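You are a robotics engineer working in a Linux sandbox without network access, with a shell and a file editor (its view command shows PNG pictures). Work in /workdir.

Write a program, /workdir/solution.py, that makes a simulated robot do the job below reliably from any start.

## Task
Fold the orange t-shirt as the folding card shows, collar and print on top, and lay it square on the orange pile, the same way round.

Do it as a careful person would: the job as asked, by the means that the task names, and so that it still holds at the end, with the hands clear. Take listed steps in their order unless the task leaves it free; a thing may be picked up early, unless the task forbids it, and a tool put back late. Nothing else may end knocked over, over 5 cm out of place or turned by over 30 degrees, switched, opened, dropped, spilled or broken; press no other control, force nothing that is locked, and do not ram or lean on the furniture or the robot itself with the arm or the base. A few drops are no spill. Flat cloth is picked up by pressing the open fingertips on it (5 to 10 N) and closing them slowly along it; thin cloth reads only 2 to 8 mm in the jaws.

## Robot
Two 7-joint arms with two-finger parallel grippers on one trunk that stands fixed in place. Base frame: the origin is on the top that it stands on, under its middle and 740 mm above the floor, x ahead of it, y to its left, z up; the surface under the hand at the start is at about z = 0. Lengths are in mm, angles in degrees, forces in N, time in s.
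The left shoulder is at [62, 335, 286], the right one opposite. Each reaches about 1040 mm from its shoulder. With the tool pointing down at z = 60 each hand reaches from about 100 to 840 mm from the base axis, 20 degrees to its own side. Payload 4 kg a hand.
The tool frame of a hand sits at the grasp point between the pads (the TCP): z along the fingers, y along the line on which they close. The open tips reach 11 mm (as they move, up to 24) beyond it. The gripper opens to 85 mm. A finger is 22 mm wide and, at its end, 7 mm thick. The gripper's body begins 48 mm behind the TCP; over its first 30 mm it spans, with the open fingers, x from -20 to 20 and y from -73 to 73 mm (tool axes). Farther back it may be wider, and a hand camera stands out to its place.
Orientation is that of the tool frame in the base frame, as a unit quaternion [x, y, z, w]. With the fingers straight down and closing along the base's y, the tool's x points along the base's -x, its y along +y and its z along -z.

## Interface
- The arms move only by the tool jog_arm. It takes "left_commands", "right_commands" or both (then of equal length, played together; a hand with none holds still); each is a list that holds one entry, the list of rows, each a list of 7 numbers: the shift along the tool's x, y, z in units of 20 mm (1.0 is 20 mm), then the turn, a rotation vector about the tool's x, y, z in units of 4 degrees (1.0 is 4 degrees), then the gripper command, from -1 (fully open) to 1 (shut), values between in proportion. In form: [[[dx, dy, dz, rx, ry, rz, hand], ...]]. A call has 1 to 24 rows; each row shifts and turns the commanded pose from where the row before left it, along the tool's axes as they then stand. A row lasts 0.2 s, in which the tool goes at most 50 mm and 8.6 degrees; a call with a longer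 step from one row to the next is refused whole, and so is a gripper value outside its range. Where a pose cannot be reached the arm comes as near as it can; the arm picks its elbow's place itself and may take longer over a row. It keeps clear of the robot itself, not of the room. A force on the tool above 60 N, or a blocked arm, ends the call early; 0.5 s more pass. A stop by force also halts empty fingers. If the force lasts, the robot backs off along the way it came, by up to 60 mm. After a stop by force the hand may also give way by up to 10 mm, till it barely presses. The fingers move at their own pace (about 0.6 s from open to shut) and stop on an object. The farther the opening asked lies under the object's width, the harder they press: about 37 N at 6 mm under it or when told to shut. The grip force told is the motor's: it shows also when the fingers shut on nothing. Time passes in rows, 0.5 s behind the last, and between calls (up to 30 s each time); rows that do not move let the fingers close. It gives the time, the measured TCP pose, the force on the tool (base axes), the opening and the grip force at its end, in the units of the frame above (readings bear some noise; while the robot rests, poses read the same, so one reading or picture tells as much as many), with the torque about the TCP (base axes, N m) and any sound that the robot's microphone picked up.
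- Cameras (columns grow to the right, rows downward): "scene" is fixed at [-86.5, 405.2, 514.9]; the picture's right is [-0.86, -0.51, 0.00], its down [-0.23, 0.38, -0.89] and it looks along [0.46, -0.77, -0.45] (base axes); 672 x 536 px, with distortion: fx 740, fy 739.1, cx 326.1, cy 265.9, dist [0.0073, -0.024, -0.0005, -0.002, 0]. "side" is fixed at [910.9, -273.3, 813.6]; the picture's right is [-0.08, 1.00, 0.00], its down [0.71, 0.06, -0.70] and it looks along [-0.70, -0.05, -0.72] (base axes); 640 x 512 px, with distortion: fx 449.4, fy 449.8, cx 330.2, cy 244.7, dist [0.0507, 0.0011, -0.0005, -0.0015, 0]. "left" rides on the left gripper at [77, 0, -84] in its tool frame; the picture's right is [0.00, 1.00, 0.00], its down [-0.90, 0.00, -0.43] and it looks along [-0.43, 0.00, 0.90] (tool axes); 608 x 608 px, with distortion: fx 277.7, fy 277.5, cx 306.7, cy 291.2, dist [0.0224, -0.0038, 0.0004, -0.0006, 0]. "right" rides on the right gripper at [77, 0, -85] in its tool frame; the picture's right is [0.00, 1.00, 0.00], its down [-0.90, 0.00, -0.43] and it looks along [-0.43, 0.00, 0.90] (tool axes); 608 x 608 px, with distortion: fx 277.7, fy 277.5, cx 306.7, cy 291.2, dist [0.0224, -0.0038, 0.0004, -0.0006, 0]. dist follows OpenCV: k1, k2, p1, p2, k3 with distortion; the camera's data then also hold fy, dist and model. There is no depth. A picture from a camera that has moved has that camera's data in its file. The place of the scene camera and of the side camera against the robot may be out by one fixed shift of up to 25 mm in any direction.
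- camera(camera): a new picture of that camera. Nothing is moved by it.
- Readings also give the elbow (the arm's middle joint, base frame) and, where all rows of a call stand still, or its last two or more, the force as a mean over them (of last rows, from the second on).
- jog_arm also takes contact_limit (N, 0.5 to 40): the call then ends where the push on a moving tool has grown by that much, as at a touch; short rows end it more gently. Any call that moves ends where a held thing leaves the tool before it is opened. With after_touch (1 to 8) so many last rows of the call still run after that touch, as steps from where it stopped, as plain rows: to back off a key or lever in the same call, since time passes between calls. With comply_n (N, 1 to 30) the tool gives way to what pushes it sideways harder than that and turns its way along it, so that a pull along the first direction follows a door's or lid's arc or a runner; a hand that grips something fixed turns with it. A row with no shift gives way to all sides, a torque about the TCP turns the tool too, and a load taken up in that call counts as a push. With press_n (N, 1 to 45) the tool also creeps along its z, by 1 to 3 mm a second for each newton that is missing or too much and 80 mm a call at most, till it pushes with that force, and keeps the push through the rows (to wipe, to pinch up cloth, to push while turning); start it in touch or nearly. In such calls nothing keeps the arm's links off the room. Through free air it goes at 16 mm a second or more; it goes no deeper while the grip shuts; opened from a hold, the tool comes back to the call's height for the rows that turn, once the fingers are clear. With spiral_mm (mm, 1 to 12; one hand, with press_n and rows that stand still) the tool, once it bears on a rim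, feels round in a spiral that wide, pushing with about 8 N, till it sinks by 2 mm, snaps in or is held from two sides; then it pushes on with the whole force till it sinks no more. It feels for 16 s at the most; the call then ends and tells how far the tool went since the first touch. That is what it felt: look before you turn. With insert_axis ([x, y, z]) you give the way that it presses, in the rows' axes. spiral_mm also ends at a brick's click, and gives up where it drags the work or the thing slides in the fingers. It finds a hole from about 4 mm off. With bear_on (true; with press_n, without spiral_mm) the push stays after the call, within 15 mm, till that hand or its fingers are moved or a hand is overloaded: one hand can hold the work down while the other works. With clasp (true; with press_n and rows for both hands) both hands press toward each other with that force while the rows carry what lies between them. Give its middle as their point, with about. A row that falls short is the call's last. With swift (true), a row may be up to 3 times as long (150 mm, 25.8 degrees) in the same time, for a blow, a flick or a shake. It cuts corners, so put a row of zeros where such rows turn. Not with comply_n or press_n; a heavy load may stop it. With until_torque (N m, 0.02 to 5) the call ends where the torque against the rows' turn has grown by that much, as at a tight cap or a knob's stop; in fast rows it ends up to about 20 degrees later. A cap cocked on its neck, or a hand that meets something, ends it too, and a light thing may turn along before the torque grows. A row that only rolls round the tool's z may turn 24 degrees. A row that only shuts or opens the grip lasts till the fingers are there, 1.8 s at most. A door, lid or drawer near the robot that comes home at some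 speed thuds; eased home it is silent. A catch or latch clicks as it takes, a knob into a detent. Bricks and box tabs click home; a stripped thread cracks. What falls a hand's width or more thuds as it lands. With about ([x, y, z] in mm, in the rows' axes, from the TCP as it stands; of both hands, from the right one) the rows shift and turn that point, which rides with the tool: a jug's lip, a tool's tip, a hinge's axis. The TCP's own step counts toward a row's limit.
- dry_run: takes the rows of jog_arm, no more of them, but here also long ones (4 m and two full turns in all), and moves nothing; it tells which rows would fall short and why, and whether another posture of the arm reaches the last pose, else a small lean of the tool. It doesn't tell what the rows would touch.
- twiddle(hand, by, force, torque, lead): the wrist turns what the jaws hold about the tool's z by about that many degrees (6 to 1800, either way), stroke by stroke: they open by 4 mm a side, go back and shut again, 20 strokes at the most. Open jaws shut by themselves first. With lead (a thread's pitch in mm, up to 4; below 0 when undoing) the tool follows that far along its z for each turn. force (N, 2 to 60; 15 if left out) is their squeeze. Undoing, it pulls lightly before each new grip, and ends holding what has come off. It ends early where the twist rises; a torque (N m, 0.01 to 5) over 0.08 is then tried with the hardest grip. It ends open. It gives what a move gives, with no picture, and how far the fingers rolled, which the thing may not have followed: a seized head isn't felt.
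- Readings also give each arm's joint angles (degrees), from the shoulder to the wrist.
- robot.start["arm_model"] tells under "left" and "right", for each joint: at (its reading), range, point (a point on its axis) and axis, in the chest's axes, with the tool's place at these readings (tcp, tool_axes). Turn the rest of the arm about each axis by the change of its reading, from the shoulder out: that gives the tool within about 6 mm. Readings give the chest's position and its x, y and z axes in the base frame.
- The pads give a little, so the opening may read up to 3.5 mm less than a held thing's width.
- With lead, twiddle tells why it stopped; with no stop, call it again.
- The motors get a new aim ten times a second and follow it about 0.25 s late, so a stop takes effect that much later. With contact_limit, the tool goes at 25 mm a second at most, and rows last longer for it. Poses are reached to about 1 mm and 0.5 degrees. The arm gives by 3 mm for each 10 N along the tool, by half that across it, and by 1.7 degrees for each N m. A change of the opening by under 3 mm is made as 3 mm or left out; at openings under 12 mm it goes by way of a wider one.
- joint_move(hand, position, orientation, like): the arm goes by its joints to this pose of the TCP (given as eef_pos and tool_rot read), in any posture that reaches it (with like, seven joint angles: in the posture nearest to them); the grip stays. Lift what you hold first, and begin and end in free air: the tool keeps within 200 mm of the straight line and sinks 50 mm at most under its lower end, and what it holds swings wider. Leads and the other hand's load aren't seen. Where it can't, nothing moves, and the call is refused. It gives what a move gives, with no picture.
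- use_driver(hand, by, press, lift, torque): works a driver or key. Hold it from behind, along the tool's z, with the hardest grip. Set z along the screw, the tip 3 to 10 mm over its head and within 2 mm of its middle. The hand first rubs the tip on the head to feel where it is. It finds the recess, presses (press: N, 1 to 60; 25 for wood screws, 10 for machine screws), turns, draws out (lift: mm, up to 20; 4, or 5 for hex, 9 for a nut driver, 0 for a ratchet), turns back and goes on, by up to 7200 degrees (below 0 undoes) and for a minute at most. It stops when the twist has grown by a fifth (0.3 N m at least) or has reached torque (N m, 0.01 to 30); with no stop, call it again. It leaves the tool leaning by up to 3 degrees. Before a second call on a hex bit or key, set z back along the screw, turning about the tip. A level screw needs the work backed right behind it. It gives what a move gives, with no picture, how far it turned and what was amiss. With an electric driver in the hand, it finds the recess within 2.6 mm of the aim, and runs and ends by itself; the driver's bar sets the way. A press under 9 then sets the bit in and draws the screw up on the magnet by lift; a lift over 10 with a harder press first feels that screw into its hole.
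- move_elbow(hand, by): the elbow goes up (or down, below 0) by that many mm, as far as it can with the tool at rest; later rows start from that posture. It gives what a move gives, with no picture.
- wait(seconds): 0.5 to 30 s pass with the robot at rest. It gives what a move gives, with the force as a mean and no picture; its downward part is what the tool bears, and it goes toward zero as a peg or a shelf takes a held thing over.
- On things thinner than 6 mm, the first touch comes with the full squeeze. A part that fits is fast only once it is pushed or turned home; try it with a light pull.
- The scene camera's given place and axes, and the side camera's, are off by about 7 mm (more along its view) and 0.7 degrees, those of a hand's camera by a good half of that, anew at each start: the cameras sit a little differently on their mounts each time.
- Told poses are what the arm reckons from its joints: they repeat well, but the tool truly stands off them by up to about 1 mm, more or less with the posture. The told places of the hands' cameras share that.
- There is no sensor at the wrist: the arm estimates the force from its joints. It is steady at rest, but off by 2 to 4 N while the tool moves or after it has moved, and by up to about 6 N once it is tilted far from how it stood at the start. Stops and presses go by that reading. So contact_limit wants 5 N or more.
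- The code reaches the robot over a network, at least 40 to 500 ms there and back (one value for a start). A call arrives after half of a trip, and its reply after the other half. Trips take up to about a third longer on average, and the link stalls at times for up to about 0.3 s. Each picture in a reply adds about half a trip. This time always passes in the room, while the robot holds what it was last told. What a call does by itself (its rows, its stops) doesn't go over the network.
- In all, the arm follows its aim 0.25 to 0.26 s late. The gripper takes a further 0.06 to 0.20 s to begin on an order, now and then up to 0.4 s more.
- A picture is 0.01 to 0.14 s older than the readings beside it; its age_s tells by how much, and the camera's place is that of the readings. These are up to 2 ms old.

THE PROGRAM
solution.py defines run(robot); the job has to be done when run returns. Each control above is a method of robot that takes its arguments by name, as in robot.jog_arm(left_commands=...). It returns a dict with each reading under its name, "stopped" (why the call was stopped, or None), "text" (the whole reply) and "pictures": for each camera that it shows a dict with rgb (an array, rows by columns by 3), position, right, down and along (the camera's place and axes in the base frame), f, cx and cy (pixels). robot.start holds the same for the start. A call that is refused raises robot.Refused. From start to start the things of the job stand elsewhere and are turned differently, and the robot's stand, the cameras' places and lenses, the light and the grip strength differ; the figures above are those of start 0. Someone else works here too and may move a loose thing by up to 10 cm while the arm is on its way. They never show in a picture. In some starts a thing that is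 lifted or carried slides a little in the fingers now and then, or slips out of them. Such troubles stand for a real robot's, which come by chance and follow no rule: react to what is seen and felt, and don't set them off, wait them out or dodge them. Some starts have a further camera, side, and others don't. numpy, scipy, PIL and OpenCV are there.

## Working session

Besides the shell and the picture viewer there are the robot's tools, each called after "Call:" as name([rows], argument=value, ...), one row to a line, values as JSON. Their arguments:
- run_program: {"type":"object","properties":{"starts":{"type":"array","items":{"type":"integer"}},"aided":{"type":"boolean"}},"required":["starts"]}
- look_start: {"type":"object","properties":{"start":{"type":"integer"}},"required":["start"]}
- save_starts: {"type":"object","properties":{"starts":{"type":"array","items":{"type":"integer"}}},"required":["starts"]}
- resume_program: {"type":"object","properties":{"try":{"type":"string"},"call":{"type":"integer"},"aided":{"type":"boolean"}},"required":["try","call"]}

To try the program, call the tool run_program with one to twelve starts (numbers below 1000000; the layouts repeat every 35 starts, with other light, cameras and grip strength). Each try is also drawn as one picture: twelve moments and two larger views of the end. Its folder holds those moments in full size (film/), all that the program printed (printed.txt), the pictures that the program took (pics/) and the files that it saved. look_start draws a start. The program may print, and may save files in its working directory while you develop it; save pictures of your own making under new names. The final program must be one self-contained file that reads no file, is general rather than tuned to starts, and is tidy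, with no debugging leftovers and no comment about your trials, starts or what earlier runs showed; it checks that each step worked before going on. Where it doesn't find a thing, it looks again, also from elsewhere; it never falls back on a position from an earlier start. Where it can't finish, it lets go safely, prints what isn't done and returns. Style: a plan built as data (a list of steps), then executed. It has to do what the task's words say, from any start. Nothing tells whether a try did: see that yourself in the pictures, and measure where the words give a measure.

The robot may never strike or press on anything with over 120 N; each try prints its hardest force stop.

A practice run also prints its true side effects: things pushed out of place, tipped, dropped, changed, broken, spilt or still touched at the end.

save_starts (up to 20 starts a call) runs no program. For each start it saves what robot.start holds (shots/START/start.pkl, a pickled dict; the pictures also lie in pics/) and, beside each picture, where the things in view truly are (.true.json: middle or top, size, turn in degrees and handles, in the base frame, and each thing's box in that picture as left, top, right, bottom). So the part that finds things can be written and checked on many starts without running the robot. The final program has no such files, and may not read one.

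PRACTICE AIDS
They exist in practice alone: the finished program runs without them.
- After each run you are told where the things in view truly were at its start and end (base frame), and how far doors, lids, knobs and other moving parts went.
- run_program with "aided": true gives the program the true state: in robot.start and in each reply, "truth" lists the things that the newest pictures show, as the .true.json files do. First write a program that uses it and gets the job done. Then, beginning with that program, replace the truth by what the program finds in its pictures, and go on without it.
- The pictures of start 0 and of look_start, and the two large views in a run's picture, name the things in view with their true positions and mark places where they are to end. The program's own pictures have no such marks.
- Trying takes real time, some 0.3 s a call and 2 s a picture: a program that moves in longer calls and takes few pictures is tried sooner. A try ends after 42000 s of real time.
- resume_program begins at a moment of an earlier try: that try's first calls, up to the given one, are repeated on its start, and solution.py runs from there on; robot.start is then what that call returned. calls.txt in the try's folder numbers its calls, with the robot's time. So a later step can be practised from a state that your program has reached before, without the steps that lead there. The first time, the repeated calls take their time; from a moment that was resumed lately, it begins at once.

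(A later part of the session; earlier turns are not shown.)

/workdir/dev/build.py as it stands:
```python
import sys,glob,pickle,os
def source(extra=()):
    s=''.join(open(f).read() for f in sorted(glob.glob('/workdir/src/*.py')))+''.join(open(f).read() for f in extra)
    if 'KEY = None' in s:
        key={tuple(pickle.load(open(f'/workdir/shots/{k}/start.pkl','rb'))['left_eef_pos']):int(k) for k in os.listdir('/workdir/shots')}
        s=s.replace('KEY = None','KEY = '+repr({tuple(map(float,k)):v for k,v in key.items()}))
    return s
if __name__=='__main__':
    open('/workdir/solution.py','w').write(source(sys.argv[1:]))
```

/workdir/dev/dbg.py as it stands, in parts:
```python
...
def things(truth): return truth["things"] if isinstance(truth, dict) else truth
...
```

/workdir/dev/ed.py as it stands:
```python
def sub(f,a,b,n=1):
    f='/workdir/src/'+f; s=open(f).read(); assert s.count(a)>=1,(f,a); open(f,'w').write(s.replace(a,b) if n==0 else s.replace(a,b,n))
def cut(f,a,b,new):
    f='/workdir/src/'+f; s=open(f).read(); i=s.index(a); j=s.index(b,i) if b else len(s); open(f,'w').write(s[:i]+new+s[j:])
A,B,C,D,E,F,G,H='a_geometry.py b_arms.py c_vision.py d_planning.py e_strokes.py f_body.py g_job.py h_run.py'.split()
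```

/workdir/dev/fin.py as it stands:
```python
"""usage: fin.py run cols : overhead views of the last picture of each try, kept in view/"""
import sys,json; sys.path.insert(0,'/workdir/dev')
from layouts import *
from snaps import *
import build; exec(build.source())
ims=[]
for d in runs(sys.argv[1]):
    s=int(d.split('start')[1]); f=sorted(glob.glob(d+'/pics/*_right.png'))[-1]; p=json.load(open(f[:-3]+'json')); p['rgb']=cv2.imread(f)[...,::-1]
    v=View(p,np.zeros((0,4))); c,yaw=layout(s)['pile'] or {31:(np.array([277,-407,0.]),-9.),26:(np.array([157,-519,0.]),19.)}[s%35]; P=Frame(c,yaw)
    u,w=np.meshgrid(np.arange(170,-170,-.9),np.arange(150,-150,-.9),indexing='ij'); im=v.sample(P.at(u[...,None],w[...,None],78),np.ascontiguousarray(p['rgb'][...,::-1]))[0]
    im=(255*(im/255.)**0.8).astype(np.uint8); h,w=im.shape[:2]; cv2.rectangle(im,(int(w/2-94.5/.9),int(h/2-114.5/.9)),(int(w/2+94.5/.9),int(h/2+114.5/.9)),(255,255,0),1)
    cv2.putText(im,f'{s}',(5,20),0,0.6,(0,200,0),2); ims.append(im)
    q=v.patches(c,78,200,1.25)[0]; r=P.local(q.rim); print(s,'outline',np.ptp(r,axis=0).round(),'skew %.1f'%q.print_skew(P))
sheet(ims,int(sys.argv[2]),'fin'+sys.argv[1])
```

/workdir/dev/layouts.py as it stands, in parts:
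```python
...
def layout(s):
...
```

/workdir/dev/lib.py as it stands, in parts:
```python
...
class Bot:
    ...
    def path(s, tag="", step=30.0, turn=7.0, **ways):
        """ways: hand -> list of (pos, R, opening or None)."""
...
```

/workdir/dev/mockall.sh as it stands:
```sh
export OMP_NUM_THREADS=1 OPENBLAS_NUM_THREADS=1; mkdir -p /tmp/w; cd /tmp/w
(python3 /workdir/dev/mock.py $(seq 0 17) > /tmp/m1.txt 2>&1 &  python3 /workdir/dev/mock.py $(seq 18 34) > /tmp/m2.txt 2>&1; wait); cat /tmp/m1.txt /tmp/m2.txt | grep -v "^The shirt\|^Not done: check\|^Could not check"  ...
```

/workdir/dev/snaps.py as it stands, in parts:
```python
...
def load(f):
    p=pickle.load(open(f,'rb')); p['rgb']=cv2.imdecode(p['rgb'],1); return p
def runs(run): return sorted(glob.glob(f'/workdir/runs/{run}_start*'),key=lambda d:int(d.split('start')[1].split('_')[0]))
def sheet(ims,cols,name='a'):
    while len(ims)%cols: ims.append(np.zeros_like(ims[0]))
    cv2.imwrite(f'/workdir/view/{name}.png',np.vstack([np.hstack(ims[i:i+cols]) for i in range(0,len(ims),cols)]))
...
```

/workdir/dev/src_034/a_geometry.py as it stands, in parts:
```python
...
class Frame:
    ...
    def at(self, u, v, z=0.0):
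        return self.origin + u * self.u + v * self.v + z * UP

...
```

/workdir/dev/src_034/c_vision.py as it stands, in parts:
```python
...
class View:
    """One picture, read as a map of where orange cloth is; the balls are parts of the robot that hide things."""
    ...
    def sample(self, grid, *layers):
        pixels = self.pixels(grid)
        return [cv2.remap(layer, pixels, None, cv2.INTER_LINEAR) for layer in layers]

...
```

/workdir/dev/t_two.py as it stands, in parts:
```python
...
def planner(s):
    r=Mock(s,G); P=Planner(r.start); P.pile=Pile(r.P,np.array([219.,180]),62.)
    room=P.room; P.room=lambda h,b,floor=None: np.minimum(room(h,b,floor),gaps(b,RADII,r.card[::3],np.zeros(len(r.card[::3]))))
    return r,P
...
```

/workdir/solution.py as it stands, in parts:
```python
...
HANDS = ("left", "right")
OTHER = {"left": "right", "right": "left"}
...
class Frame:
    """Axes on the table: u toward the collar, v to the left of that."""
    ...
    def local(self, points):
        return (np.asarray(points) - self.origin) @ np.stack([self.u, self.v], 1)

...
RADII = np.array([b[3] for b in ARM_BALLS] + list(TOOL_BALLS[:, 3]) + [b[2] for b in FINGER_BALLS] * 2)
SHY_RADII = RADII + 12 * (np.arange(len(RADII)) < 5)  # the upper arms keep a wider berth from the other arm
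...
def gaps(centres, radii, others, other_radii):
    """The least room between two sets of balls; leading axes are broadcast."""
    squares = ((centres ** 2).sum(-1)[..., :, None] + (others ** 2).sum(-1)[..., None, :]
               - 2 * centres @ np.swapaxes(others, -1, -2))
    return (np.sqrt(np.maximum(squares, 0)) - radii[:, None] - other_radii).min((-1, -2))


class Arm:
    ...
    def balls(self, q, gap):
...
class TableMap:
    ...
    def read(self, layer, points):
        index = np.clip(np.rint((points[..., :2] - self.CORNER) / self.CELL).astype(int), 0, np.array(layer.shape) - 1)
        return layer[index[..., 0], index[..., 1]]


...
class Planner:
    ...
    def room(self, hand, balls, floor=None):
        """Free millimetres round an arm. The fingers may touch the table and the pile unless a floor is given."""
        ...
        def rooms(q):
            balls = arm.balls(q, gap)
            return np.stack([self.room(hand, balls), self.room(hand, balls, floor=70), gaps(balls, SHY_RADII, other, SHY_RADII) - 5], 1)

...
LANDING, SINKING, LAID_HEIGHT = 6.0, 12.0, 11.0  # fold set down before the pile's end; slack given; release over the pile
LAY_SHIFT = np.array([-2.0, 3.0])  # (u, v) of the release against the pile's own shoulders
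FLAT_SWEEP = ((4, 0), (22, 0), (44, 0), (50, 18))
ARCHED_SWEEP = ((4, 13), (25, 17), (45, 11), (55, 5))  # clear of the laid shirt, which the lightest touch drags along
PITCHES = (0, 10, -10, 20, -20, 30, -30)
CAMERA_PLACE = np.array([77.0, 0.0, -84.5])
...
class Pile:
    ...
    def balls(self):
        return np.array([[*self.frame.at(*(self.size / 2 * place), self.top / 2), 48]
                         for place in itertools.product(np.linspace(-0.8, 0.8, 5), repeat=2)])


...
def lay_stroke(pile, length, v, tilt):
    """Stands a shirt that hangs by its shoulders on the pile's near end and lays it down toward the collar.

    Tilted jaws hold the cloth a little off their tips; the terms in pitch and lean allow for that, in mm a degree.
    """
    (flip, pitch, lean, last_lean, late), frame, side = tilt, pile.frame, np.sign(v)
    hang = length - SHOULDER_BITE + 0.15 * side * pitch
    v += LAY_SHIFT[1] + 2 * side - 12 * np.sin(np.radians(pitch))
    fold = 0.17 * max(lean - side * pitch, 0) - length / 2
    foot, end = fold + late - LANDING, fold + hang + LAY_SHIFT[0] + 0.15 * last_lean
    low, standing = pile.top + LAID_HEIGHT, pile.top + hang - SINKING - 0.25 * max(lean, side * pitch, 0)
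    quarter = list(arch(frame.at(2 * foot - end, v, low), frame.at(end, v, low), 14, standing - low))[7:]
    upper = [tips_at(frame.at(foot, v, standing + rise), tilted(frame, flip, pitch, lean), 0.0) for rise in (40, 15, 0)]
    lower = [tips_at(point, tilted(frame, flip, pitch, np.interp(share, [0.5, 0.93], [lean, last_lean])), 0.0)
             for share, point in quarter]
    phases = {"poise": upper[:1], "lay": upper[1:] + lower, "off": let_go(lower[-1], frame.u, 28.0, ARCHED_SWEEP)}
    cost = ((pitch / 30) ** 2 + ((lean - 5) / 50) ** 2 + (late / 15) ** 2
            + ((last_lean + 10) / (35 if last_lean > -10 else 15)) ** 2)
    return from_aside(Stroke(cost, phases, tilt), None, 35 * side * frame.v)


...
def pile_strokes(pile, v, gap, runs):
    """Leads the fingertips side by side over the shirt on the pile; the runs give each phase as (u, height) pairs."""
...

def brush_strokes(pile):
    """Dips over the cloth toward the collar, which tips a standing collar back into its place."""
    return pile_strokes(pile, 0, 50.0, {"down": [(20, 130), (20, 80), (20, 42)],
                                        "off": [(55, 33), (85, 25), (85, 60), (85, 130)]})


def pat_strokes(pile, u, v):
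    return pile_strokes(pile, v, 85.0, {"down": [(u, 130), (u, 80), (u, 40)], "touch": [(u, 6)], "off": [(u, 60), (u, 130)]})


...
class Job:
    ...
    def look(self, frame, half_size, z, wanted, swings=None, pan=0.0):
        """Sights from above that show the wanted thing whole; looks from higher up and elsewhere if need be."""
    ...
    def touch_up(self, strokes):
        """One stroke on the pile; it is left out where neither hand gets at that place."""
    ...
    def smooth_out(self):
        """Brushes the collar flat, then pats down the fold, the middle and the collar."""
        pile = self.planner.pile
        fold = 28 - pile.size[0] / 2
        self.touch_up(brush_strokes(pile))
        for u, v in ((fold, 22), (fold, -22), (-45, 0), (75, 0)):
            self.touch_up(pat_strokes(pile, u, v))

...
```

Call:
run_program(starts=[315,317,320,323,325,328,333,336,337,341,342,345])

```text
start 315: the program ran to its end; ended at 329 s after 129 calls; force stops 0; side effects: none; picture: runs/035_start315/film.png
truly, at the start (base frame, mm): orange t-shirt middle [316.0, -56.0, 2.0], its own corners (two of the hem, then the upper outer ends) [[52.0, -164.0, 2.0], [129.0, 160.0, 2.0], [486.0, 164.0, 3.0], [370.0, -327.0, 3.0]], the middle of its top edge [513.0, -102.0, 2.0], 100% lying open; folding card middle [561.0, -603.0, 133.0], turned -87.0 degrees; tissue carton middle [630.0, 370.0, 40.0], turned -95.0 degrees; folded orange t-shirt middle [244.0, -477.0, 52.0], turned -92.0 degrees; folded orange t-shirt middle [250.0, -473.0, 31.0], turned -91.0 degrees; folded orange t-shirt middle [244.0, -481.0, 10.0], turned -93.0 degrees
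truly, at the end (base frame, mm): orange t-shirt middle [234.0, -478.0, 74.0], its own corners (two of the hem, then the upper outer ends) [[322.0, -460.0, 79.0], [309.0, -506.0, 73.0], [267.0, -432.0, 74.0], [265.0, -534.0, 76.0]], the middle of its top edge [343.0, -474.0, 67.0], 25% lying open; folded orange t-shirt middle [244.0, -477.0, 52.0], turned -92.0 degrees; folded orange t-shirt middle [250.0, -473.0, 31.0], turned -91.0 degrees; folded orange t-shirt middle [244.0, -481.0, 10.0], turned -93.0 degrees
The shirt lies folded on its pile.

start 317: the program ran to its end; ended at 331 s after 128 calls; force stops 0; side effects: none; picture: runs/035_start317/film.png
truly, at the start (base frame, mm): orange t-shirt middle [364.0, -50.0, 2.0], its own corners (two of the hem, then the upper outer ends) [[112.0, -183.0, 2.0], [157.0, 146.0, 2.0], [512.0, 184.0, 3.0], [444.0, -316.0, 3.0]], the middle of its top edge [565.0, -77.0, 2.0], 100% lying open; folding card middle [554.0, -590.0, 133.0], turned -93.0 degrees; tissue carton middle [630.0, 370.0, 40.0], turned -95.0 degrees; folded orange t-shirt middle [160.0, -528.0, 52.0], turned -97.0 degrees; folded orange t-shirt middle [166.0, -529.0, 31.0], turned -96.0 degrees
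truly, at the end (base frame, mm): orange t-shirt middle [156.0, -530.0, 73.0], its own corners (two of the hem, then the upper outer ends) [[262.0, -501.0, 73.0], [239.0, -565.0, 72.0], [194.0, -490.0, 72.0], [178.0, -577.0, 78.0]], the middle of its top edge [249.0, -550.0, 84.0], 26% lying open; folded orange t-shirt middle [160.0, -528.0, 52.0], turned -97.0 degrees; folded orange t-shirt middle [166.0, -529.0, 31.0], turned -96.0 degrees; folded orange t-shirt middle [160.0, -536.0, 10.0], turned -99.0 degrees
The shirt lies folded on its pile.

start 320: the program ran to its end; ended at 329 s after 136 calls; force stops 0; side effects: none; picture: runs/035_start320/film.png
truly, at the start (base frame, mm): orange t-shirt middle [267.0, -74.0, 2.0], its own corners (two of the hem, then the upper outer ends) [[259.0, -359.0, 2.0], [-6.0, -158.0, 2.0], [136.0, 170.0, 3.0], [537.0, -136.0, 3.0]], the middle of its top edge [390.0, 87.0, 2.0], 100% lying open; folded orange t-shirt middle [409.0, -448.0, 52.0], turned -26.0 degrees; folded orange t-shirt middle [409.0, -442.0, 31.0], turned -25.0 degrees; folded orange t-shirt middle [411.0, -448.0, 10.0], turned -27.0 degrees; folding card middle [798.0, -305.0, 133.0], turned -43.0 degrees
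truly, at the end (base frame, mm): orange t-shirt middle [407.0, -450.0, 73.0], its own corners (two of the hem, then the upper outer ends) [[407.0, -352.0, 72.0], [479.0, -378.0, 72.0], [378.0, -397.0, 77.0], [465.0, -447.0, 78.0]], the middle of its top edge [445.0, -345.0, 65.0], 28% lying open; tissue carton middle [184.0, 424.0, 40.0], turned -50.0 degrees; folded orange t-shirt middle [409.0, -448.0, 52.0], turned -26.0 degrees; folded orange t-shirt middle [409.0, -442.0, 31.0], turned -25.0 degrees; folded orange t-shirt middle [411.0, -448.0, 10.0], turned -27.0 degrees
The shirt lies folded on its pile.

start 323: the program ran to its end; ended at 300 s after 118 calls; force stops 0; side effects: none; picture: runs/035_start323/film.png
truly, at the start (base frame, mm): orange t-shirt middle [380.0, -46.0, 2.0], its own corners (two of the hem, then the upper outer ends) [[119.0, -162.0, 2.0], [187.0, 164.0, 2.0], [544.0, 177.0, 3.0], [441.0, -317.0, 3.0]], the middle of its top edge [579.0, -87.0, 2.0], 100% lying open; folding card middle [577.0, -629.0, 133.0], turned -87.0 degrees; tissue carton middle [630.0, 370.0, 40.0], turned -95.0 degrees; folded orange t-shirt middle [188.0, -517.0, 52.0], turned -97.0 degrees; folded orange t-shirt middle [193.0, -517.0, 31.0], turned -96.0 degrees
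truly, at the end (base frame, mm): orange t-shirt middle [186.0, -524.0, 73.0], its own corners (two of the hem, then the upper outer ends) [[283.0, -495.0, 74.0], [262.0, -555.0, 73.0], [215.0, -473.0, 75.0], [203.0, -574.0, 78.0]], the middle of its top edge [291.0, -530.0, 68.0], 26% lying open; folded orange t-shirt middle [188.0, -517.0, 52.0], turned -97.0 degrees; folded orange t-shirt middle [193.0, -517.0, 31.0], turned -96.0 degrees; folded orange t-shirt middle [187.0, -524.0, 10.0], turned -98.0 degrees
The shirt lies folded on its pile.

start 325: the program ran to its end; ended at 304 s after 128 calls; force stops 0; side effects: none; picture: runs/035_start325/film.png
truly, at the start (base frame, mm): orange t-shirt middle [352.0, 28.0, 2.0], its own corners (two of the hem, then the upper outer ends) [[313.0, -255.0, 2.0], [71.0, -26.0, 2.0], [247.0, 285.0, 3.0], [613.0, -62.0, 3.0]], the middle of its top edge [491.0, 175.0, 2.0], 100% lying open; folded orange t-shirt middle [479.0, -467.0, 52.0], turned -32.0 degrees; folded orange t-shirt middle [476.0, -456.0, 31.0], turned -31.0 degrees; folded orange t-shirt middle [478.0, -463.0, 10.0], turned -34.0 degrees; folding card middle [843.0, -267.0, 133.0], turned -45.0 degrees
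truly, at the end (base frame, mm): orange t-shirt middle [478.0, -470.0, 74.0], its own corners (two of the hem, then the upper outer ends) [[506.0, -372.0, 70.0], [542.0, -404.0, 75.0], [441.0, -415.0, 71.0], [540.0, -477.0, 76.0]], the middle of its top edge [544.0, -379.0, 64.0], 26% lying open; folded orange t-shirt middle [479.0, -467.0, 52.0], turned -32.0 degrees; tissue carton middle [184.0, 495.0, 40.0], turned -50.0 degrees; folded orange t-shirt middle [476.0, -456.0, 31.0], turned -31.0 degrees; folded orange t-shirt middle [478.0, -463.0, 10.0], turned -34.0 degrees
The shirt lies folded on its pile.

start 328: the program ran to its end; ended at 290 s after 117 calls; force stops 0; side effects: none; picture: runs/035_start328/film.png
truly, at the start (base frame, mm): orange t-shirt middle [352.0, 76.0, 2.0], its own corners (two of the hem, then the upper outer ends) [[156.0, -131.0, 2.0], [93.0, 195.0, 2.0], [417.0, 346.0, 3.0], [513.0, -150.0, 3.0]], the middle of its top edge [551.0, 115.0, 2.0], 100% lying open; folded orange t-shirt middle [272.0, -337.0, 52.0], turned -105.0 degrees; folded orange t-shirt middle [277.0, -339.0, 31.0], turned -104.0 degrees; tissue carton middle [680.0, 520.0, 40.0], turned -95.0 degrees; folded orange t-shirt middle [270.0, -342.0, 10.0], turned -106.0 degrees; folding card middle [608.0, -440.0, 133.0], turned -85.0 degrees
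truly, at the end (base frame, mm): orange t-shirt middle [263.0, -328.0, 73.0], its own corners (two of the hem, then the upper outer ends) [[365.0, -319.0, 72.0], [341.0, -379.0, 76.0], [295.0, -280.0, 72.0], [269.0, -385.0, 75.0]], the middle of its top edge [367.0, -358.0, 69.0], 27% lying open; folded orange t-shirt middle [272.0, -337.0, 52.0], turned -105.0 degrees; folded orange t-shirt middle [277.0, -339.0, 31.0], turned -104.0 degrees; folded orange t-shirt middle [270.0, -342.0, 10.0], turned -106.0 degrees
The shirt lies folded on its pile.

start 333: the program ran to its end; ended at 294 s after 117 calls; force stops 0; side effects: none; picture: runs/035_start333/film.png
truly, at the start (base frame, mm): orange t-shirt middle [460.0, -86.0, 2.0], its own corners (two of the hem, then the upper outer ends) [[260.0, -290.0, 2.0], [204.0, 39.0, 2.0], [530.0, 182.0, 3.0], [616.0, -315.0, 3.0]], the middle of its top edge [660.0, -52.0, 2.0], 100% lying open; folding card middle [653.0, -601.0, 133.0], turned -91.0 degrees; folded orange t-shirt middle [277.0, -466.0, 52.0], turned -116.0 degrees; folded orange t-shirt middle [282.0, -461.0, 31.0], turned -115.0 degrees; folded orange t-shirt middle [274.0, -463.0, 10.0], turned -117.0 degrees; tissue carton middle [680.0, 370.0, 40.0], turned -95.0 degrees
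truly, at the end (base frame, mm): orange t-shirt middle [268.0, -461.0, 75.0], its own corners (two of the hem, then the upper outer ends) [[374.0, -461.0, 74.0], [335.0, -523.0, 72.0], [312.0, -431.0, 81.0], [263.0, -517.0, 79.0]], the middle of its top edge [371.0, -492.0, 72.0], 26% lying open; folded orange t-shirt middle [277.0, -466.0, 52.0], turned -116.0 degrees; folded orange t-shirt middle [282.0, -461.0, 31.0], turned -115.0 degrees; folded orange t-shirt middle [274.0, -463.0, 10.0], turned -117.0 degrees
The shirt lies folded on its pile.

start 336: the program ran to its end; ended at 304 s after 126 calls; force stops 0; side effects: none; picture: runs/035_start336/film.png
truly, at the start (base frame, mm): orange t-shirt middle [307.0, -17.0, 2.0], its own corners (two of the hem, then the upper outer ends) [[299.0, -302.0, 2.0], [34.0, -100.0, 2.0], [176.0, 227.0, 3.0], [577.0, -79.0, 3.0]], the middle of its top edge [430.0, 144.0, 2.0], 100% lying open; folded orange t-shirt middle [449.0, -402.0, 52.0], turned -17.0 degrees; folded orange t-shirt middle [449.0, -399.0, 31.0], turned -16.0 degrees; folded orange t-shirt middle [454.0, -406.0, 10.0], turned -19.0 degrees
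truly, at the end (base frame, mm): orange t-shirt middle [448.0, -412.0, 73.0], its own corners (two of the hem, then the upper outer ends) [[440.0, -315.0, 72.0], [499.0, -323.0, 76.0], [393.0, -372.0, 72.0], [504.0, -401.0, 76.0]], the middle of its top edge [487.0, -311.0, 68.0], 27% lying open; folded orange t-shirt middle [449.0, -402.0, 52.0], turned -17.0 degrees; tissue carton middle [184.0, 495.0, 40.0], turned -50.0 degrees; folded orange t-shirt middle [449.0, -399.0, 31.0], turned -16.0 degrees; folded orange t-shirt middle [454.0, -406.0, 10.0], turned -19.0 degrees
The shirt lies folded on its pile.

start 337: the program ran to its end; ended at 326 s after 132 calls; force stops 0; side effects: none; picture: runs/035_start337/film.png
truly, at the start (base frame, mm): orange t-shirt middle [349.0, 75.0, 2.0], its own corners (two of the hem, then the upper outer ends) [[97.0, -58.0, 2.0], [143.0, 272.0, 2.0], [498.0, 309.0, 3.0], [428.0, -191.0, 3.0]], the middle of its top edge [550.0, 47.0, 2.0], 100% lying open; folded orange t-shirt middle [264.0, -324.0, 52.0], turned -70.0 degrees; folded orange t-shirt middle [267.0, -319.0, 31.0], turned -69.0 degrees; folded orange t-shirt middle [265.0, -324.0, 10.0], turned -72.0 degrees; tissue carton middle [680.0, 520.0, 40.0], turned -95.0 degrees; folding card middle [599.0, -470.0, 133.0], turned -91.0 degrees
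truly, at the end (base frame, mm): orange t-shirt middle [253.0, -326.0, 74.0], its own corners (two of the hem, then the upper outer ends) [[328.0, -258.0, 73.0], [342.0, -319.0, 71.0], [275.0, -267.0, 72.0], [293.0, -369.0, 78.0]], the middle of its top edge [345.0, -271.0, 70.0], 26% lying open; folded orange t-shirt middle [264.0, -324.0, 52.0], turned -70.0 degrees; folded orange t-shirt middle [267.0, -319.0, 31.0], turned -69.0 degrees; folded orange t-shirt middle [265.0, -324.0, 10.0], turned -72.0 degrees
The shirt lies folded on its pile.

start 341: the program ran to its end; ended at 337 s after 132 calls; force stops 0; side effects: none; picture: runs/035_start341/film.png
truly, at the start (base frame, mm): orange t-shirt middle [333.0, -84.0, 2.0], its own corners (two of the hem, then the upper outer ends) [[80.0, -215.0, 2.0], [128.0, 114.0, 2.0], [483.0, 149.0, 3.0], [410.0, -350.0, 3.0]], the middle of its top edge [534.0, -113.0, 2.0], 100% lying open; folding card middle [589.0, -565.0, 133.0], turned -94.0 degrees
truly, at the end (base frame, mm): orange t-shirt middle [159.0, -524.0, 74.0], its own corners (two of the hem, then the upper outer ends) [[227.0, -452.0, 72.0], [250.0, -513.0, 73.0], [182.0, -463.0, 72.0], [200.0, -559.0, 79.0]], the middle of its top edge [250.0, -488.0, 70.0], 26% lying open; folded orange t-shirt middle [157.0, -519.0, 52.0], turned -71.0 degrees; folded orange t-shirt middle [161.0, -514.0, 31.0], turned -70.0 degrees; folded orange t-shirt middle [158.0, -520.0, 10.0], turned -72.0 degrees
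The shirt lies folded on its pile.

start 342: the program ran to its end; ended at 326 s after 130 calls; force stops 0; side effects: none; picture: runs/035_start342/film.png
truly, at the start (base frame, mm): orange t-shirt middle [339.0, 21.0, 2.0], its own corners (two of the hem, then the upper outer ends) [[306.0, -262.0, 2.0], [60.0, -38.0, 2.0], [230.0, 276.0, 3.0], [602.0, -64.0, 3.0]], the middle of its top edge [475.0, 171.0, 2.0], 100% lying open; folded orange t-shirt middle [450.0, -359.0, 52.0], turned -11.0 degrees; folded orange t-shirt middle [448.0, -357.0, 31.0], turned -10.0 degrees; folded orange t-shirt middle [454.0, -363.0, 10.0], turned -13.0 degrees; folding card middle [858.0, -254.0, 133.0], turned -51.0 degrees
truly, at the end (base frame, mm): orange t-shirt middle [446.0, -361.0, 73.0], its own corners (two of the hem, then the upper outer ends) [[422.0, -267.0, 72.0], [494.0, -277.0, 72.0], [413.0, -312.0, 71.0], [502.0, -342.0, 76.0]], the middle of its top edge [458.0, -254.0, 66.0], 28% lying open; folded orange t-shirt middle [450.0, -359.0, 52.0], turned -11.0 degrees; tissue carton middle [184.0, 495.0, 40.0], turned -50.0 degrees; folded orange t-shirt middle [448.0, -357.0, 31.0], turned -10.0 degrees; folded orange t-shirt middle [454.0, -363.0, 10.0], turned -13.0 degrees
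The shirt lies folded on its pile.

start 345: the program ran to its end; ended at 299 s after 130 calls; force stops 0; side effects: none; picture: runs/035_start345/film.png
truly, at the start (base frame, mm): orange t-shirt middle [278.0, -82.0, 2.0], its own corners (two of the hem, then the upper outer ends) [[234.0, -364.0, 2.0], [-3.0, -130.0, 2.0], [179.0, 177.0, 3.0], [538.0, -178.0, 3.0]], the middle of its top edge [421.0, 62.0, 2.0], 100% lying open; folded orange t-shirt middle [515.0, -462.0, 52.0], turned -18.0 degrees; folded orange t-shirt middle [515.0, -459.0, 31.0], turned -16.0 degrees; folded orange t-shirt middle [520.0, -466.0, 10.0], turned -19.0 degrees; folding card middle [842.0, -222.0, 133.0], turned -50.0 degrees
truly, at the end (base frame, mm): orange t-shirt middle [509.0, -463.0, 73.0], its own corners (two of the hem, then the upper outer ends) [[512.0, -364.0, 78.0], [570.0, -380.0, 72.0], [467.0, -422.0, 72.0], [570.0, -448.0, 77.0]], the middle of its top edge [534.0, -356.0, 68.0], 27% lying open; folded orange t-shirt middle [515.0, -462.0, 52.0], turned -18.0 degrees; tissue carton middle [184.0, 495.0, 40.0], turned -50.0 degrees; folded orange t-shirt middle [515.0, -459.0, 31.0], turned -16.0 degrees; folded orange t-shirt middle [520.0, -466.0, 10.0], turned -19.0 degrees
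The shirt lies folded on its pile.
```

```bash
cd /workdir; export OMP_NUM_THREADS=1; md5sum solution.py; python3 dev/fin.py 035 6 | tr '\n' ';'
```

```text
3c1c349675f95f7576d3be1ce9031508  solution.py
315 outline [217. 182.] skew 0.0;317 outline [209. 183.] skew 0.8;320 outline [233. 195.] skew 5.6;323 outline [218. 191.] skew 3.8;325 outline [218. 177.] skew 1.5;328 outline [212. 184.] skew 0.1;333 outline [224. 193.] skew 4.7;336 outline [223. 193.] skew 1.9;337 outline [209. 184.] skew 3.4;341 outline [220. 198.] skew 7.6;342 outline [221. 190.] skew 3.7;345 outline [216. 181.] skew 1.8;
```

View /workdir/view/fin035.png

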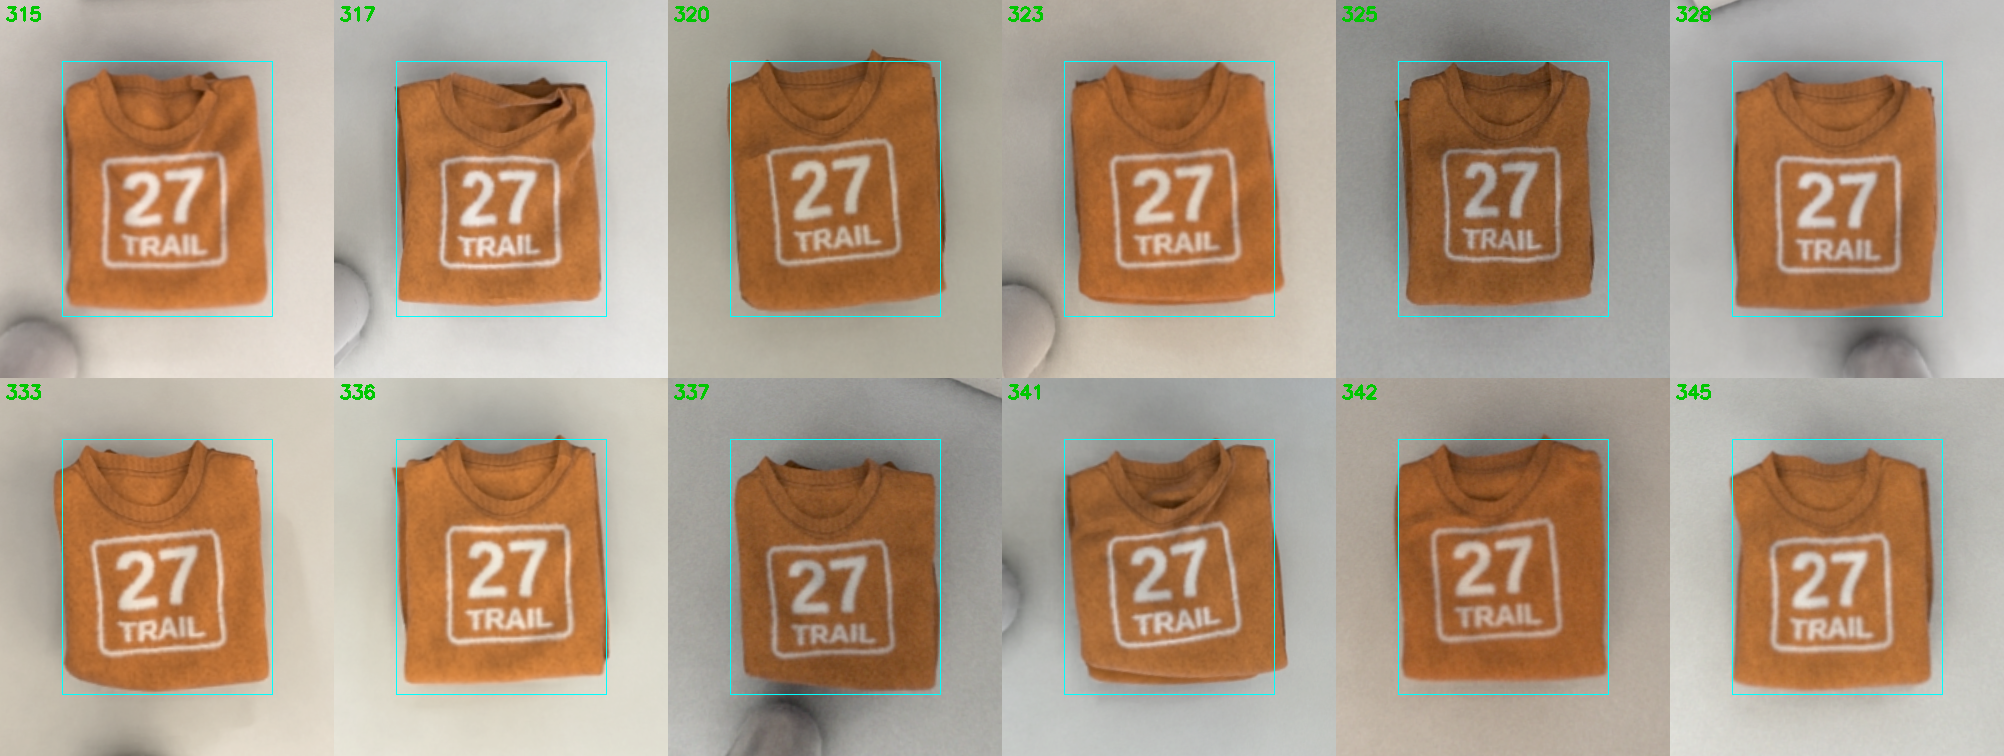

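```bash
cd /workdir; python3 - <<'EOF'
import cv2,glob,numpy as np
rows=[]
for s in (317,341):
    fs=sorted(glob.glob(f'/workdir/runs/035_start{s}/film/*')); print([f.split('/')[-1] for f in fs[-3:]])
    rows.append(np.hstack([cv2.imread(f) for f in fs[-2:]]))
cv2.imwrite('/workdir/view/a.png',np.vstack(rows))
EOF
```

```text
['09_248s.png', '10_294s.png', '11_331s.png']
['09_249s.png', '10_297s.png', '11_337s.png']
```

View /workdir/view/a.png

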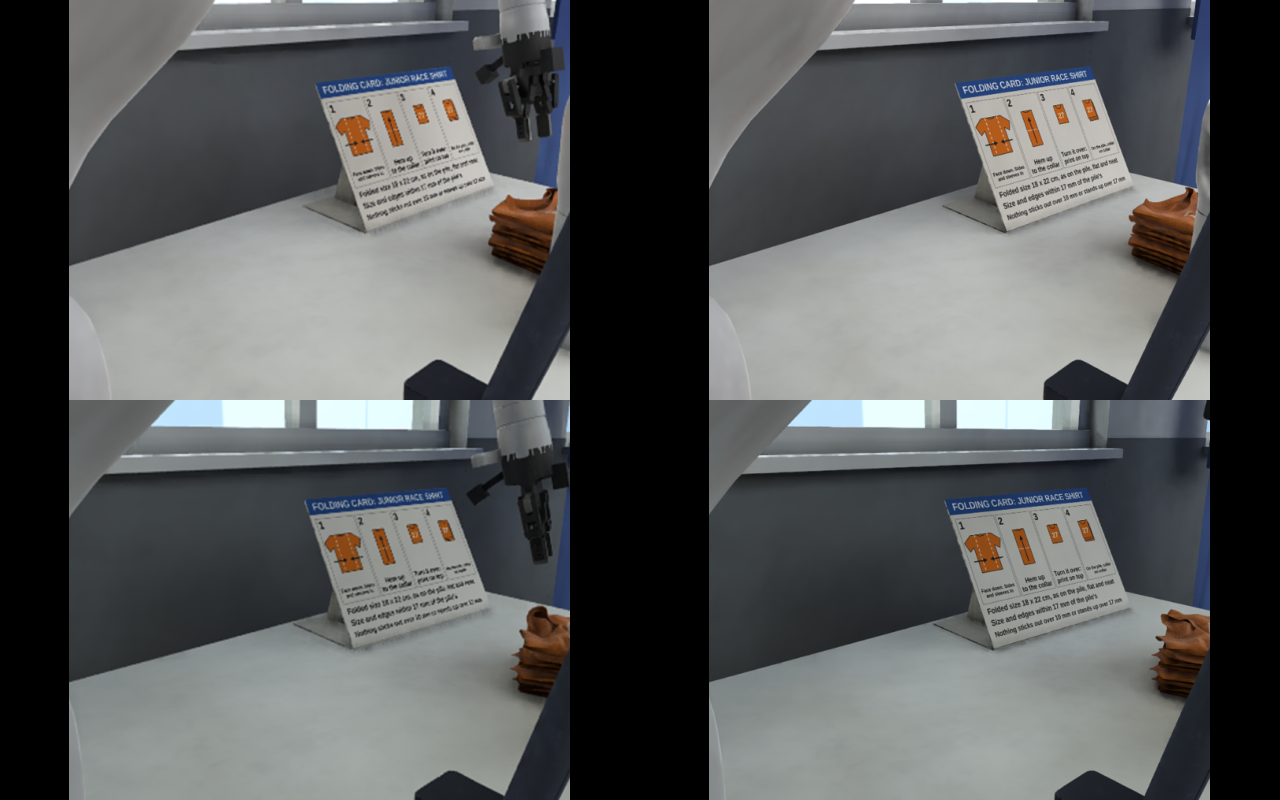

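```bash
cd /workdir; cp solution.py dev/final_035.py; cp -r src dev/src_035; cat dev/mk.py; tail -2 runs/035_start317/calls.txt
cat > dev/x9.py <<'EOF'
def peek(job, tag):
    TAG[0] = tag; b = job.body; pile = job.planner.pile; P = pile.frame; r = lambda x: str(np.round(x).astype(int).tolist()).replace(' ', '')
    job.look(pile.frame, pile.size / 2 + 40, pile.top + 20, is_any)
    for t in things(b.truth):
        if "neck" in t:
            c = P.local(np.array(t['corners'])); c = c[np.lexsort((c[:, 1], c[:, 0] > np.mean(c[:, 0])))]
            print(tag, 'top', int(t['top_z']), 'corn', r(c), 'neck', r(P.local(np.array(t['neck']))), t['neck'][2])

def run(robot):
    robot.start.update(RES["model"]); job = Job(robot); b = job.body
    pile = job.planner.pile = Pile(Frame(np.array(RES["c"]), RES["yaw"]), np.array([219., 179.]), 62.); peek(job, "p0")
    for k, (v, gap, run) in enumerate(V):
        job.touch_up(pile_strokes(pile, v, gap, {"down": [(run[0][0], 130), (run[0][0], 80), run[0]], "off": [*run[1:], (run[-1][0], 60), (run[-1][0], 130)]}))
        peek(job, f"p{k+1}")
EOF
cat > dev/mk9.py <<'EOF'
import sys,pickle; sys.path.insert(0,'/workdir/dev')
from layouts import *
import build
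s=int(sys.argv[1]); d=pickle.load(open(f'/workdir/shots/{s%35}/start.pkl','rb')); c,yaw=layout(s)['pile'] or {31:(np.array([277,-407,0.]),-9.),26:(np.array([157,-519,0.]),19.)}[s%35]
import json
model=json.loads(json.dumps({k:d[k] for k in ('arm_model','chest position','chest axes')},default=lambda a:np.asarray(a).tolist()))
open('/workdir/solution.py','w').write(build.source(['/workdir/dev/dbg.py'])+f"\nRES={dict(model=model,c=[float(x) for x in c],yaw=float(yaw))}\nV={sys.argv[2]}\n"+open('/workdir/dev/x9.py').read())
EOF
python3 dev/mk9.py 317 "[(-14,85.,[(40,48),(65,36),(95,30)]),(-14,85.,[(40,42),(65,31),(100,23)])]"
```

```text
import sys, pickle
# usage: mk.py exp.py starts...   -> solution.py with KEY: signature -> index
exp=sys.argv[1]; starts=list(map(int,sys.argv[2:]))
key={tuple(pickle.load(open(f'shots/{s}/start.pkl','rb'))['left_eef_pos']):i for i,s in enumerate(starts)}
open('solution.py','w').write(open('dev/lib.py').read()+f'\nKEY={key!r}\n'+open(exp).read())
127 330.9 s joint_move
128 331.1 s camera
```

Call:
resume_program(try="035_start317", call=127, aided=true)

```text
start 317: the program ran to its end; ended at 364 s after 13 calls; force stops 0; side effects: none; picture: runs/036_start317/film.png
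truly, at the start (base frame, mm): orange t-shirt middle [364.0, -50.0, 2.0], its own corners (two of the hem, then the upper outer ends) [[112.0, -183.0, 2.0], [157.0, 146.0, 2.0], [512.0, 184.0, 3.0], [444.0, -316.0, 3.0]], the middle of its top edge [565.0, -77.0, 2.0], 100% lying open; folding card middle [554.0, -590.0, 133.0], turned -93.0 degrees; tissue carton middle [630.0, 370.0, 40.0], turned -95.0 degrees; folded orange t-shirt middle [160.0, -528.0, 52.0], turned -97.0 degrees; folded orange t-shirt middle [166.0, -529.0, 31.0], turned -96.0 degrees
truly, at the end (base frame, mm): orange t-shirt middle [157.0, -530.0, 73.0], its own corners (two of the hem, then the upper outer ends) [[262.0, -501.0, 72.0], [240.0, -565.0, 71.0], [194.0, -490.0, 72.0], [178.0, -577.0, 78.0]], the middle of its top edge [261.0, -548.0, 70.0], 26% lying open; folded orange t-shirt middle [160.0, -528.0, 52.0], turned -97.0 degrees; folded orange t-shirt middle [166.0, -529.0, 31.0], turned -96.0 degrees; folded orange t-shirt middle [160.0, -536.0, 10.0], turned -99.0 degrees
p0 top 98 corn [[-92,-95],[-98,88],[97,-85],[96,91]] neck [91,-11] 84.0
p1 top 95 corn [[-92,-95],[-98,88],[97,-85],[96,91]] neck [95,-11] 80.0
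p2 top 94 corn [[-92,-95],[-98,88],[97,-85],[95,92]] neck [103,-8] 70.0
```

```bash
cd /workdir; cat > dev/pk9.py <<'EOF'
import sys; sys.path.insert(0,'/workdir/dev')
from snaps import *
import build; exec(build.source())
ims=[]
for run in sys.argv[1:]:
  for f in sorted(glob.glob(runs(run)[0]+'/v*_p?_right.pkl')):
    p=load(f); v=View(p,np.zeros((0,4))); P=Frame(*p['pile'][:2])
    u,w=np.meshgrid(np.arange(135,-125,-.9),np.arange(115,-115,-.9),indexing='ij'); im=v.sample(P.at(u[...,None],w[...,None],78),np.ascontiguousarray(p['rgb'][...,::-1]))[0]
    ims.append((255*(im/255.)**0.8).astype(np.uint8))
sheet(ims,min(6,len(ims)))
EOF
python3 dev/pk9.py 036
```

```text
(no output)
```

View /workdir/view/a.png

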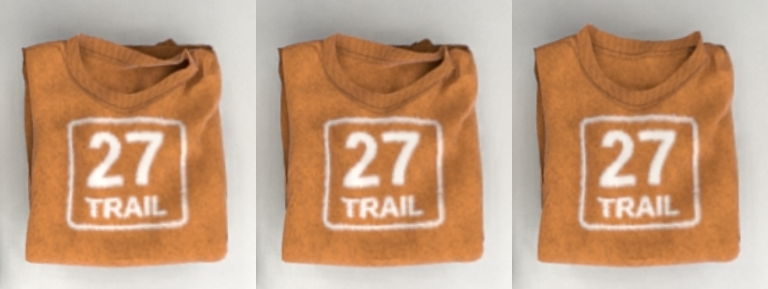

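```bash
cd /workdir; python3 dev/mk9.py 341 "[(-14,85.,[(40,42),(65,31),(100,23)])]"
```

```text
(no output)
```

Call:
resume_program(try="035_start341", call=131, aided=true)

```text
start 341: the program ran to its end; ended at 350 s after 7 calls; force stops 0; side effects: none; picture: runs/037_start341/film.png
truly, at the start (base frame, mm): orange t-shirt middle [333.0, -84.0, 2.0], its own corners (two of the hem, then the upper outer ends) [[80.0, -215.0, 2.0], [128.0, 114.0, 2.0], [483.0, 149.0, 3.0], [410.0, -350.0, 3.0]], the middle of its top edge [534.0, -113.0, 2.0], 100% lying open; folding card middle [589.0, -565.0, 133.0], turned -94.0 degrees
truly, at the end (base frame, mm): orange t-shirt middle [161.0, -534.0, 72.0], its own corners (two of the hem, then the upper outer ends) [[235.0, -451.0, 72.0], [262.0, -536.0, 72.0], [192.0, -483.0, 69.0], [196.0, -574.0, 76.0]], the middle of its top edge [265.0, -504.0, 70.0], 28% lying open; folded orange t-shirt middle [157.0, -519.0, 52.0], turned -71.0 degrees; folded orange t-shirt middle [161.0, -514.0, 31.0], turned -70.0 degrees; folded orange t-shirt middle [158.0, -520.0, 10.0], turned -72.0 degrees
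p0 top 96 corn [[-102,-106],[-92,79],[98,-103],[96,94]] neck [106,-21] 71.0
p1 top 96 corn [[-102,-106],[-92,79],[98,-103],[96,94]] neck [107,-21] 70.0
```

```bash
cd /workdir; python3 dev/mk9.py 315 "[(-14,85.,[(40,42),(65,31),(100,23)])]"
```

```text
(no output)
```

Call:
resume_program(try="035_start315", call=128, aided=true)

```text
start 315: the program ran to its end; ended at 341 s after 7 calls; force stops 0; side effects: none; picture: runs/038_start315/film.png
truly, at the start (base frame, mm): orange t-shirt middle [316.0, -56.0, 2.0], its own corners (two of the hem, then the upper outer ends) [[52.0, -164.0, 2.0], [129.0, 160.0, 2.0], [486.0, 164.0, 3.0], [370.0, -327.0, 3.0]], the middle of its top edge [513.0, -102.0, 2.0], 100% lying open; folding card middle [561.0, -603.0, 133.0], turned -87.0 degrees; tissue carton middle [630.0, 370.0, 40.0], turned -95.0 degrees; folded orange t-shirt middle [244.0, -477.0, 52.0], turned -92.0 degrees; folded orange t-shirt middle [250.0, -473.0, 31.0], turned -91.0 degrees; folded orange t-shirt middle [244.0, -481.0, 10.0], turned -93.0 degrees
truly, at the end (base frame, mm): orange t-shirt middle [234.0, -478.0, 74.0], its own corners (two of the hem, then the upper outer ends) [[322.0, -460.0, 79.0], [309.0, -506.0, 73.0], [267.0, -432.0, 74.0], [265.0, -534.0, 76.0]], the middle of its top edge [343.0, -474.0, 67.0], 25% lying open; folded orange t-shirt middle [244.0, -477.0, 52.0], turned -92.0 degrees; folded orange t-shirt middle [250.0, -473.0, 31.0], turned -91.0 degrees; folded orange t-shirt middle [244.0, -481.0, 10.0], turned -93.0 degrees
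p0 top 96 corn [[-105,-92],[-106,84],[98,-77],[87,86]] neck [99,6] 67.0
p1 top 96 corn [[-105,-92],[-106,84],[98,-78],[87,86]] neck [99,6] 67.0
```

```bash
cd /workdir; python3 dev/pk9.py 037 038
```

```text
(no output)
```

View /workdir/view/a.png

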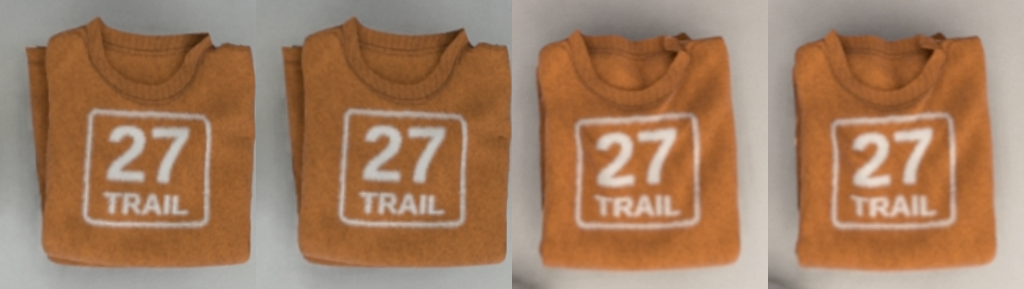

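```bash
cd /workdir; python3 - <<'EOF'
import sys; sys.path.insert(0,'dev')
from ed import *
sub(E,'''LAY_SHIFT = np.array([-2.0, 3.0])  # (u, v) of the release against the pile's own shoulders
''','''LAY_SHIFT, LAY_TURN = np.array([-2.0, 2.0]), -1.7  # (u, v) and turn of the release against the pile's own shoulders
''')
sub(E,'''PITCHES = (0,''','''BRUSHES = ((0, 50.0, ((20, 42), (55, 33), (85, 25))),  # v, opening, and the path as (u, height) over the pile
           (-14, 85.0, ((40, 42), (65, 31), (100, 23))))
PITCHES = (0,''')
sub(E,'''    (flip, pitch, lean, last_lean, late), frame, side = tilt, pile.frame, np.sign(v)
''','''    flip, pitch, lean, last_lean, late = tilt
    frame, side = Frame(pile.frame.origin, pile.frame.yaw + LAY_TURN), np.sign(v)
''')
cut(E,'def brush_strokes(','def pat_strokes','''def brush_strokes(pile, v, gap, path):
    """Dips over the cloth toward the collar, which tips a standing collar back into its place."""
    first, last = path[0][0], path[-1][0]
    return pile_strokes(pile, v, gap, {"down": [(first, 130), (first, 80), path[0]],
                                       "off": [*path[1:], (last, 60), (last, 130)]})


''')
sub(G,'''        self.touch_up(brush_strokes(pile))
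''','''        for brush in BRUSHES:
            self.touch_up(brush_strokes(pile, *brush))
''')
EOF
python3 dev/build.py; diff dev/final_035.py solution.py | grep -c '^>'; awk 'length>131' solution.py; grep -c "pickle\|truth\|open(" solution.py; md5sum solution.py; export OMP_NUM_THREADS=1 OPENBLAS_NUM_THREADS=1; cd /tmp/w; (python3 /workdir/dev/mock.py 2 26 20 30 13 27 > /tmp/m1.txt 2>&1 & python3 /workdir/dev/mock.py 8 1 34 22 3 18 > /tmp/m2.txt 2>&1; wait); cat /tmp/m1.txt /tmp/m2.txt | grep -v "^The shirt\|^Not done: check\|^Could not check" | sed "s/'//g; s/fold2; /F/g; s/, joint)/J/g; s/, jog)//g; s/: (/ /g; s/slide /s/g; s/ cloth.*cpu//"
```

```text
11
            return np.stack([self.room(hand, balls), self.room(hand, balls, floor=70), gaps(balls, SHY_RADII, other, SHY_RADII) - 5], 1)
        hands = sorted(HANDS, key=lambda hand: -gaps(self.balls(hand, strokes[hand].posture), RADII, self.balls(OTHER[hand]), RADII))
0
401e4b76aaa2a85b024506cacffb162f  solution.py
2 FFFsr 40 -162; laid [0. 1.] {arms 15, card 54, mast 25, slack 2} t 232 33
26 FFsl 128 -0; Fsr 100 -162; laid [1. 3.] {arms 12, card 51, mast 28, slack 7J} t 234 36
20 Fsl 114 20; FFsr 85 141; laid [2. 4.] {arms 14, card 4279, mast 66J, slack 6} t 214 39
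30 FFsl 139 20; Fsr 0 125; laid [1. 4.] {arms 11, card 67, mast 10, slack 8} t 234 39
13 FFsl 82 0; Fsr 60 159; laid [ 2. -3.] {arms 13, card 31, mast 19, slack 7} t 220 43
27 Fsl 132 -10; FFsr 57 132; laid [0. 7.] {arms 12, card 14, mast 38, slack 7J} t 211 43
8 FFFsr 0 -158; laid [4. 3.] {arms 13, card 67, mast 38, slack 3} t 213 30
1 FFFsr 0 174; laid [-3.  1.] {arms 13, card 4370, mast 29, slack 4} t 207 32
34 FFsl 108 20; Fsr 0 125; laid [0. 5.] {arms 0J, card 23, mast 7, slack 8} t 223 37
22 FFsl 84 20; Fsr 60 158; laid [1. 7.] {arms 12, card 101, mast 24, slack 7J} t 232 42
3 Fsl 87 -20; FFsr 63 162; laid [-4.  1.] {arms 5J, card 65, mast 29, slack 8} t 215 38
18 sl 40 -0; FFFsr 82 170; laid [-4.  2.] {arms 15, card 48J, mast 53, slack 6} t 224 39
```

```bash
cd /workdir; python3 - <<'EOF'
import sys; sys.path.insert(0,'dev')
from ed import *
sub(D,'''            return np.stack([self.room(hand, balls), self.room(hand, balls, floor=70), gaps(balls, SHY_RADII, other, SHY_RADII) - 5], 1)
''','''            apart = gaps(balls, SHY_RADII, other, SHY_RADII) - 5
            return np.stack([self.room(hand, balls), self.room(hand, balls, floor=70), apart], 1)
''')
sub(F,'''        hands = sorted(HANDS, key=lambda hand: -gaps(self.balls(hand, strokes[hand].posture), RADII, self.balls(OTHER[hand]), RADII))
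''','''        rooms = {hand: gaps(self.balls(hand, strokes[hand].posture), RADII, self.balls(OTHER[hand]), RADII) for hand in HANDS}
        hands = sorted(HANDS, key=rooms.get, reverse=True)
''')
EOF
python3 dev/build.py; md5sum solution.py; cp solution.py dev/final_039.py; cp -r src dev/src_039; cd /tmp/w; OMP_NUM_THREADS=1 python3 /workdir/dev/mock.py 30 | tail -1
```

```text
dd5a09048cebd6033f4da6ea7a8cecc4  solution.py
30 fold2; fold2; slide l 139 20; fold2; slide r 0 125; laid [1. 4.] {'arms': (11, 'jog'), 'card': (67, 'jog'), 'mast': (10, 'jog'), 'slack': (8, 'jog')} t 234 cloth 43 moves 55 pics 34 cpu 39
```

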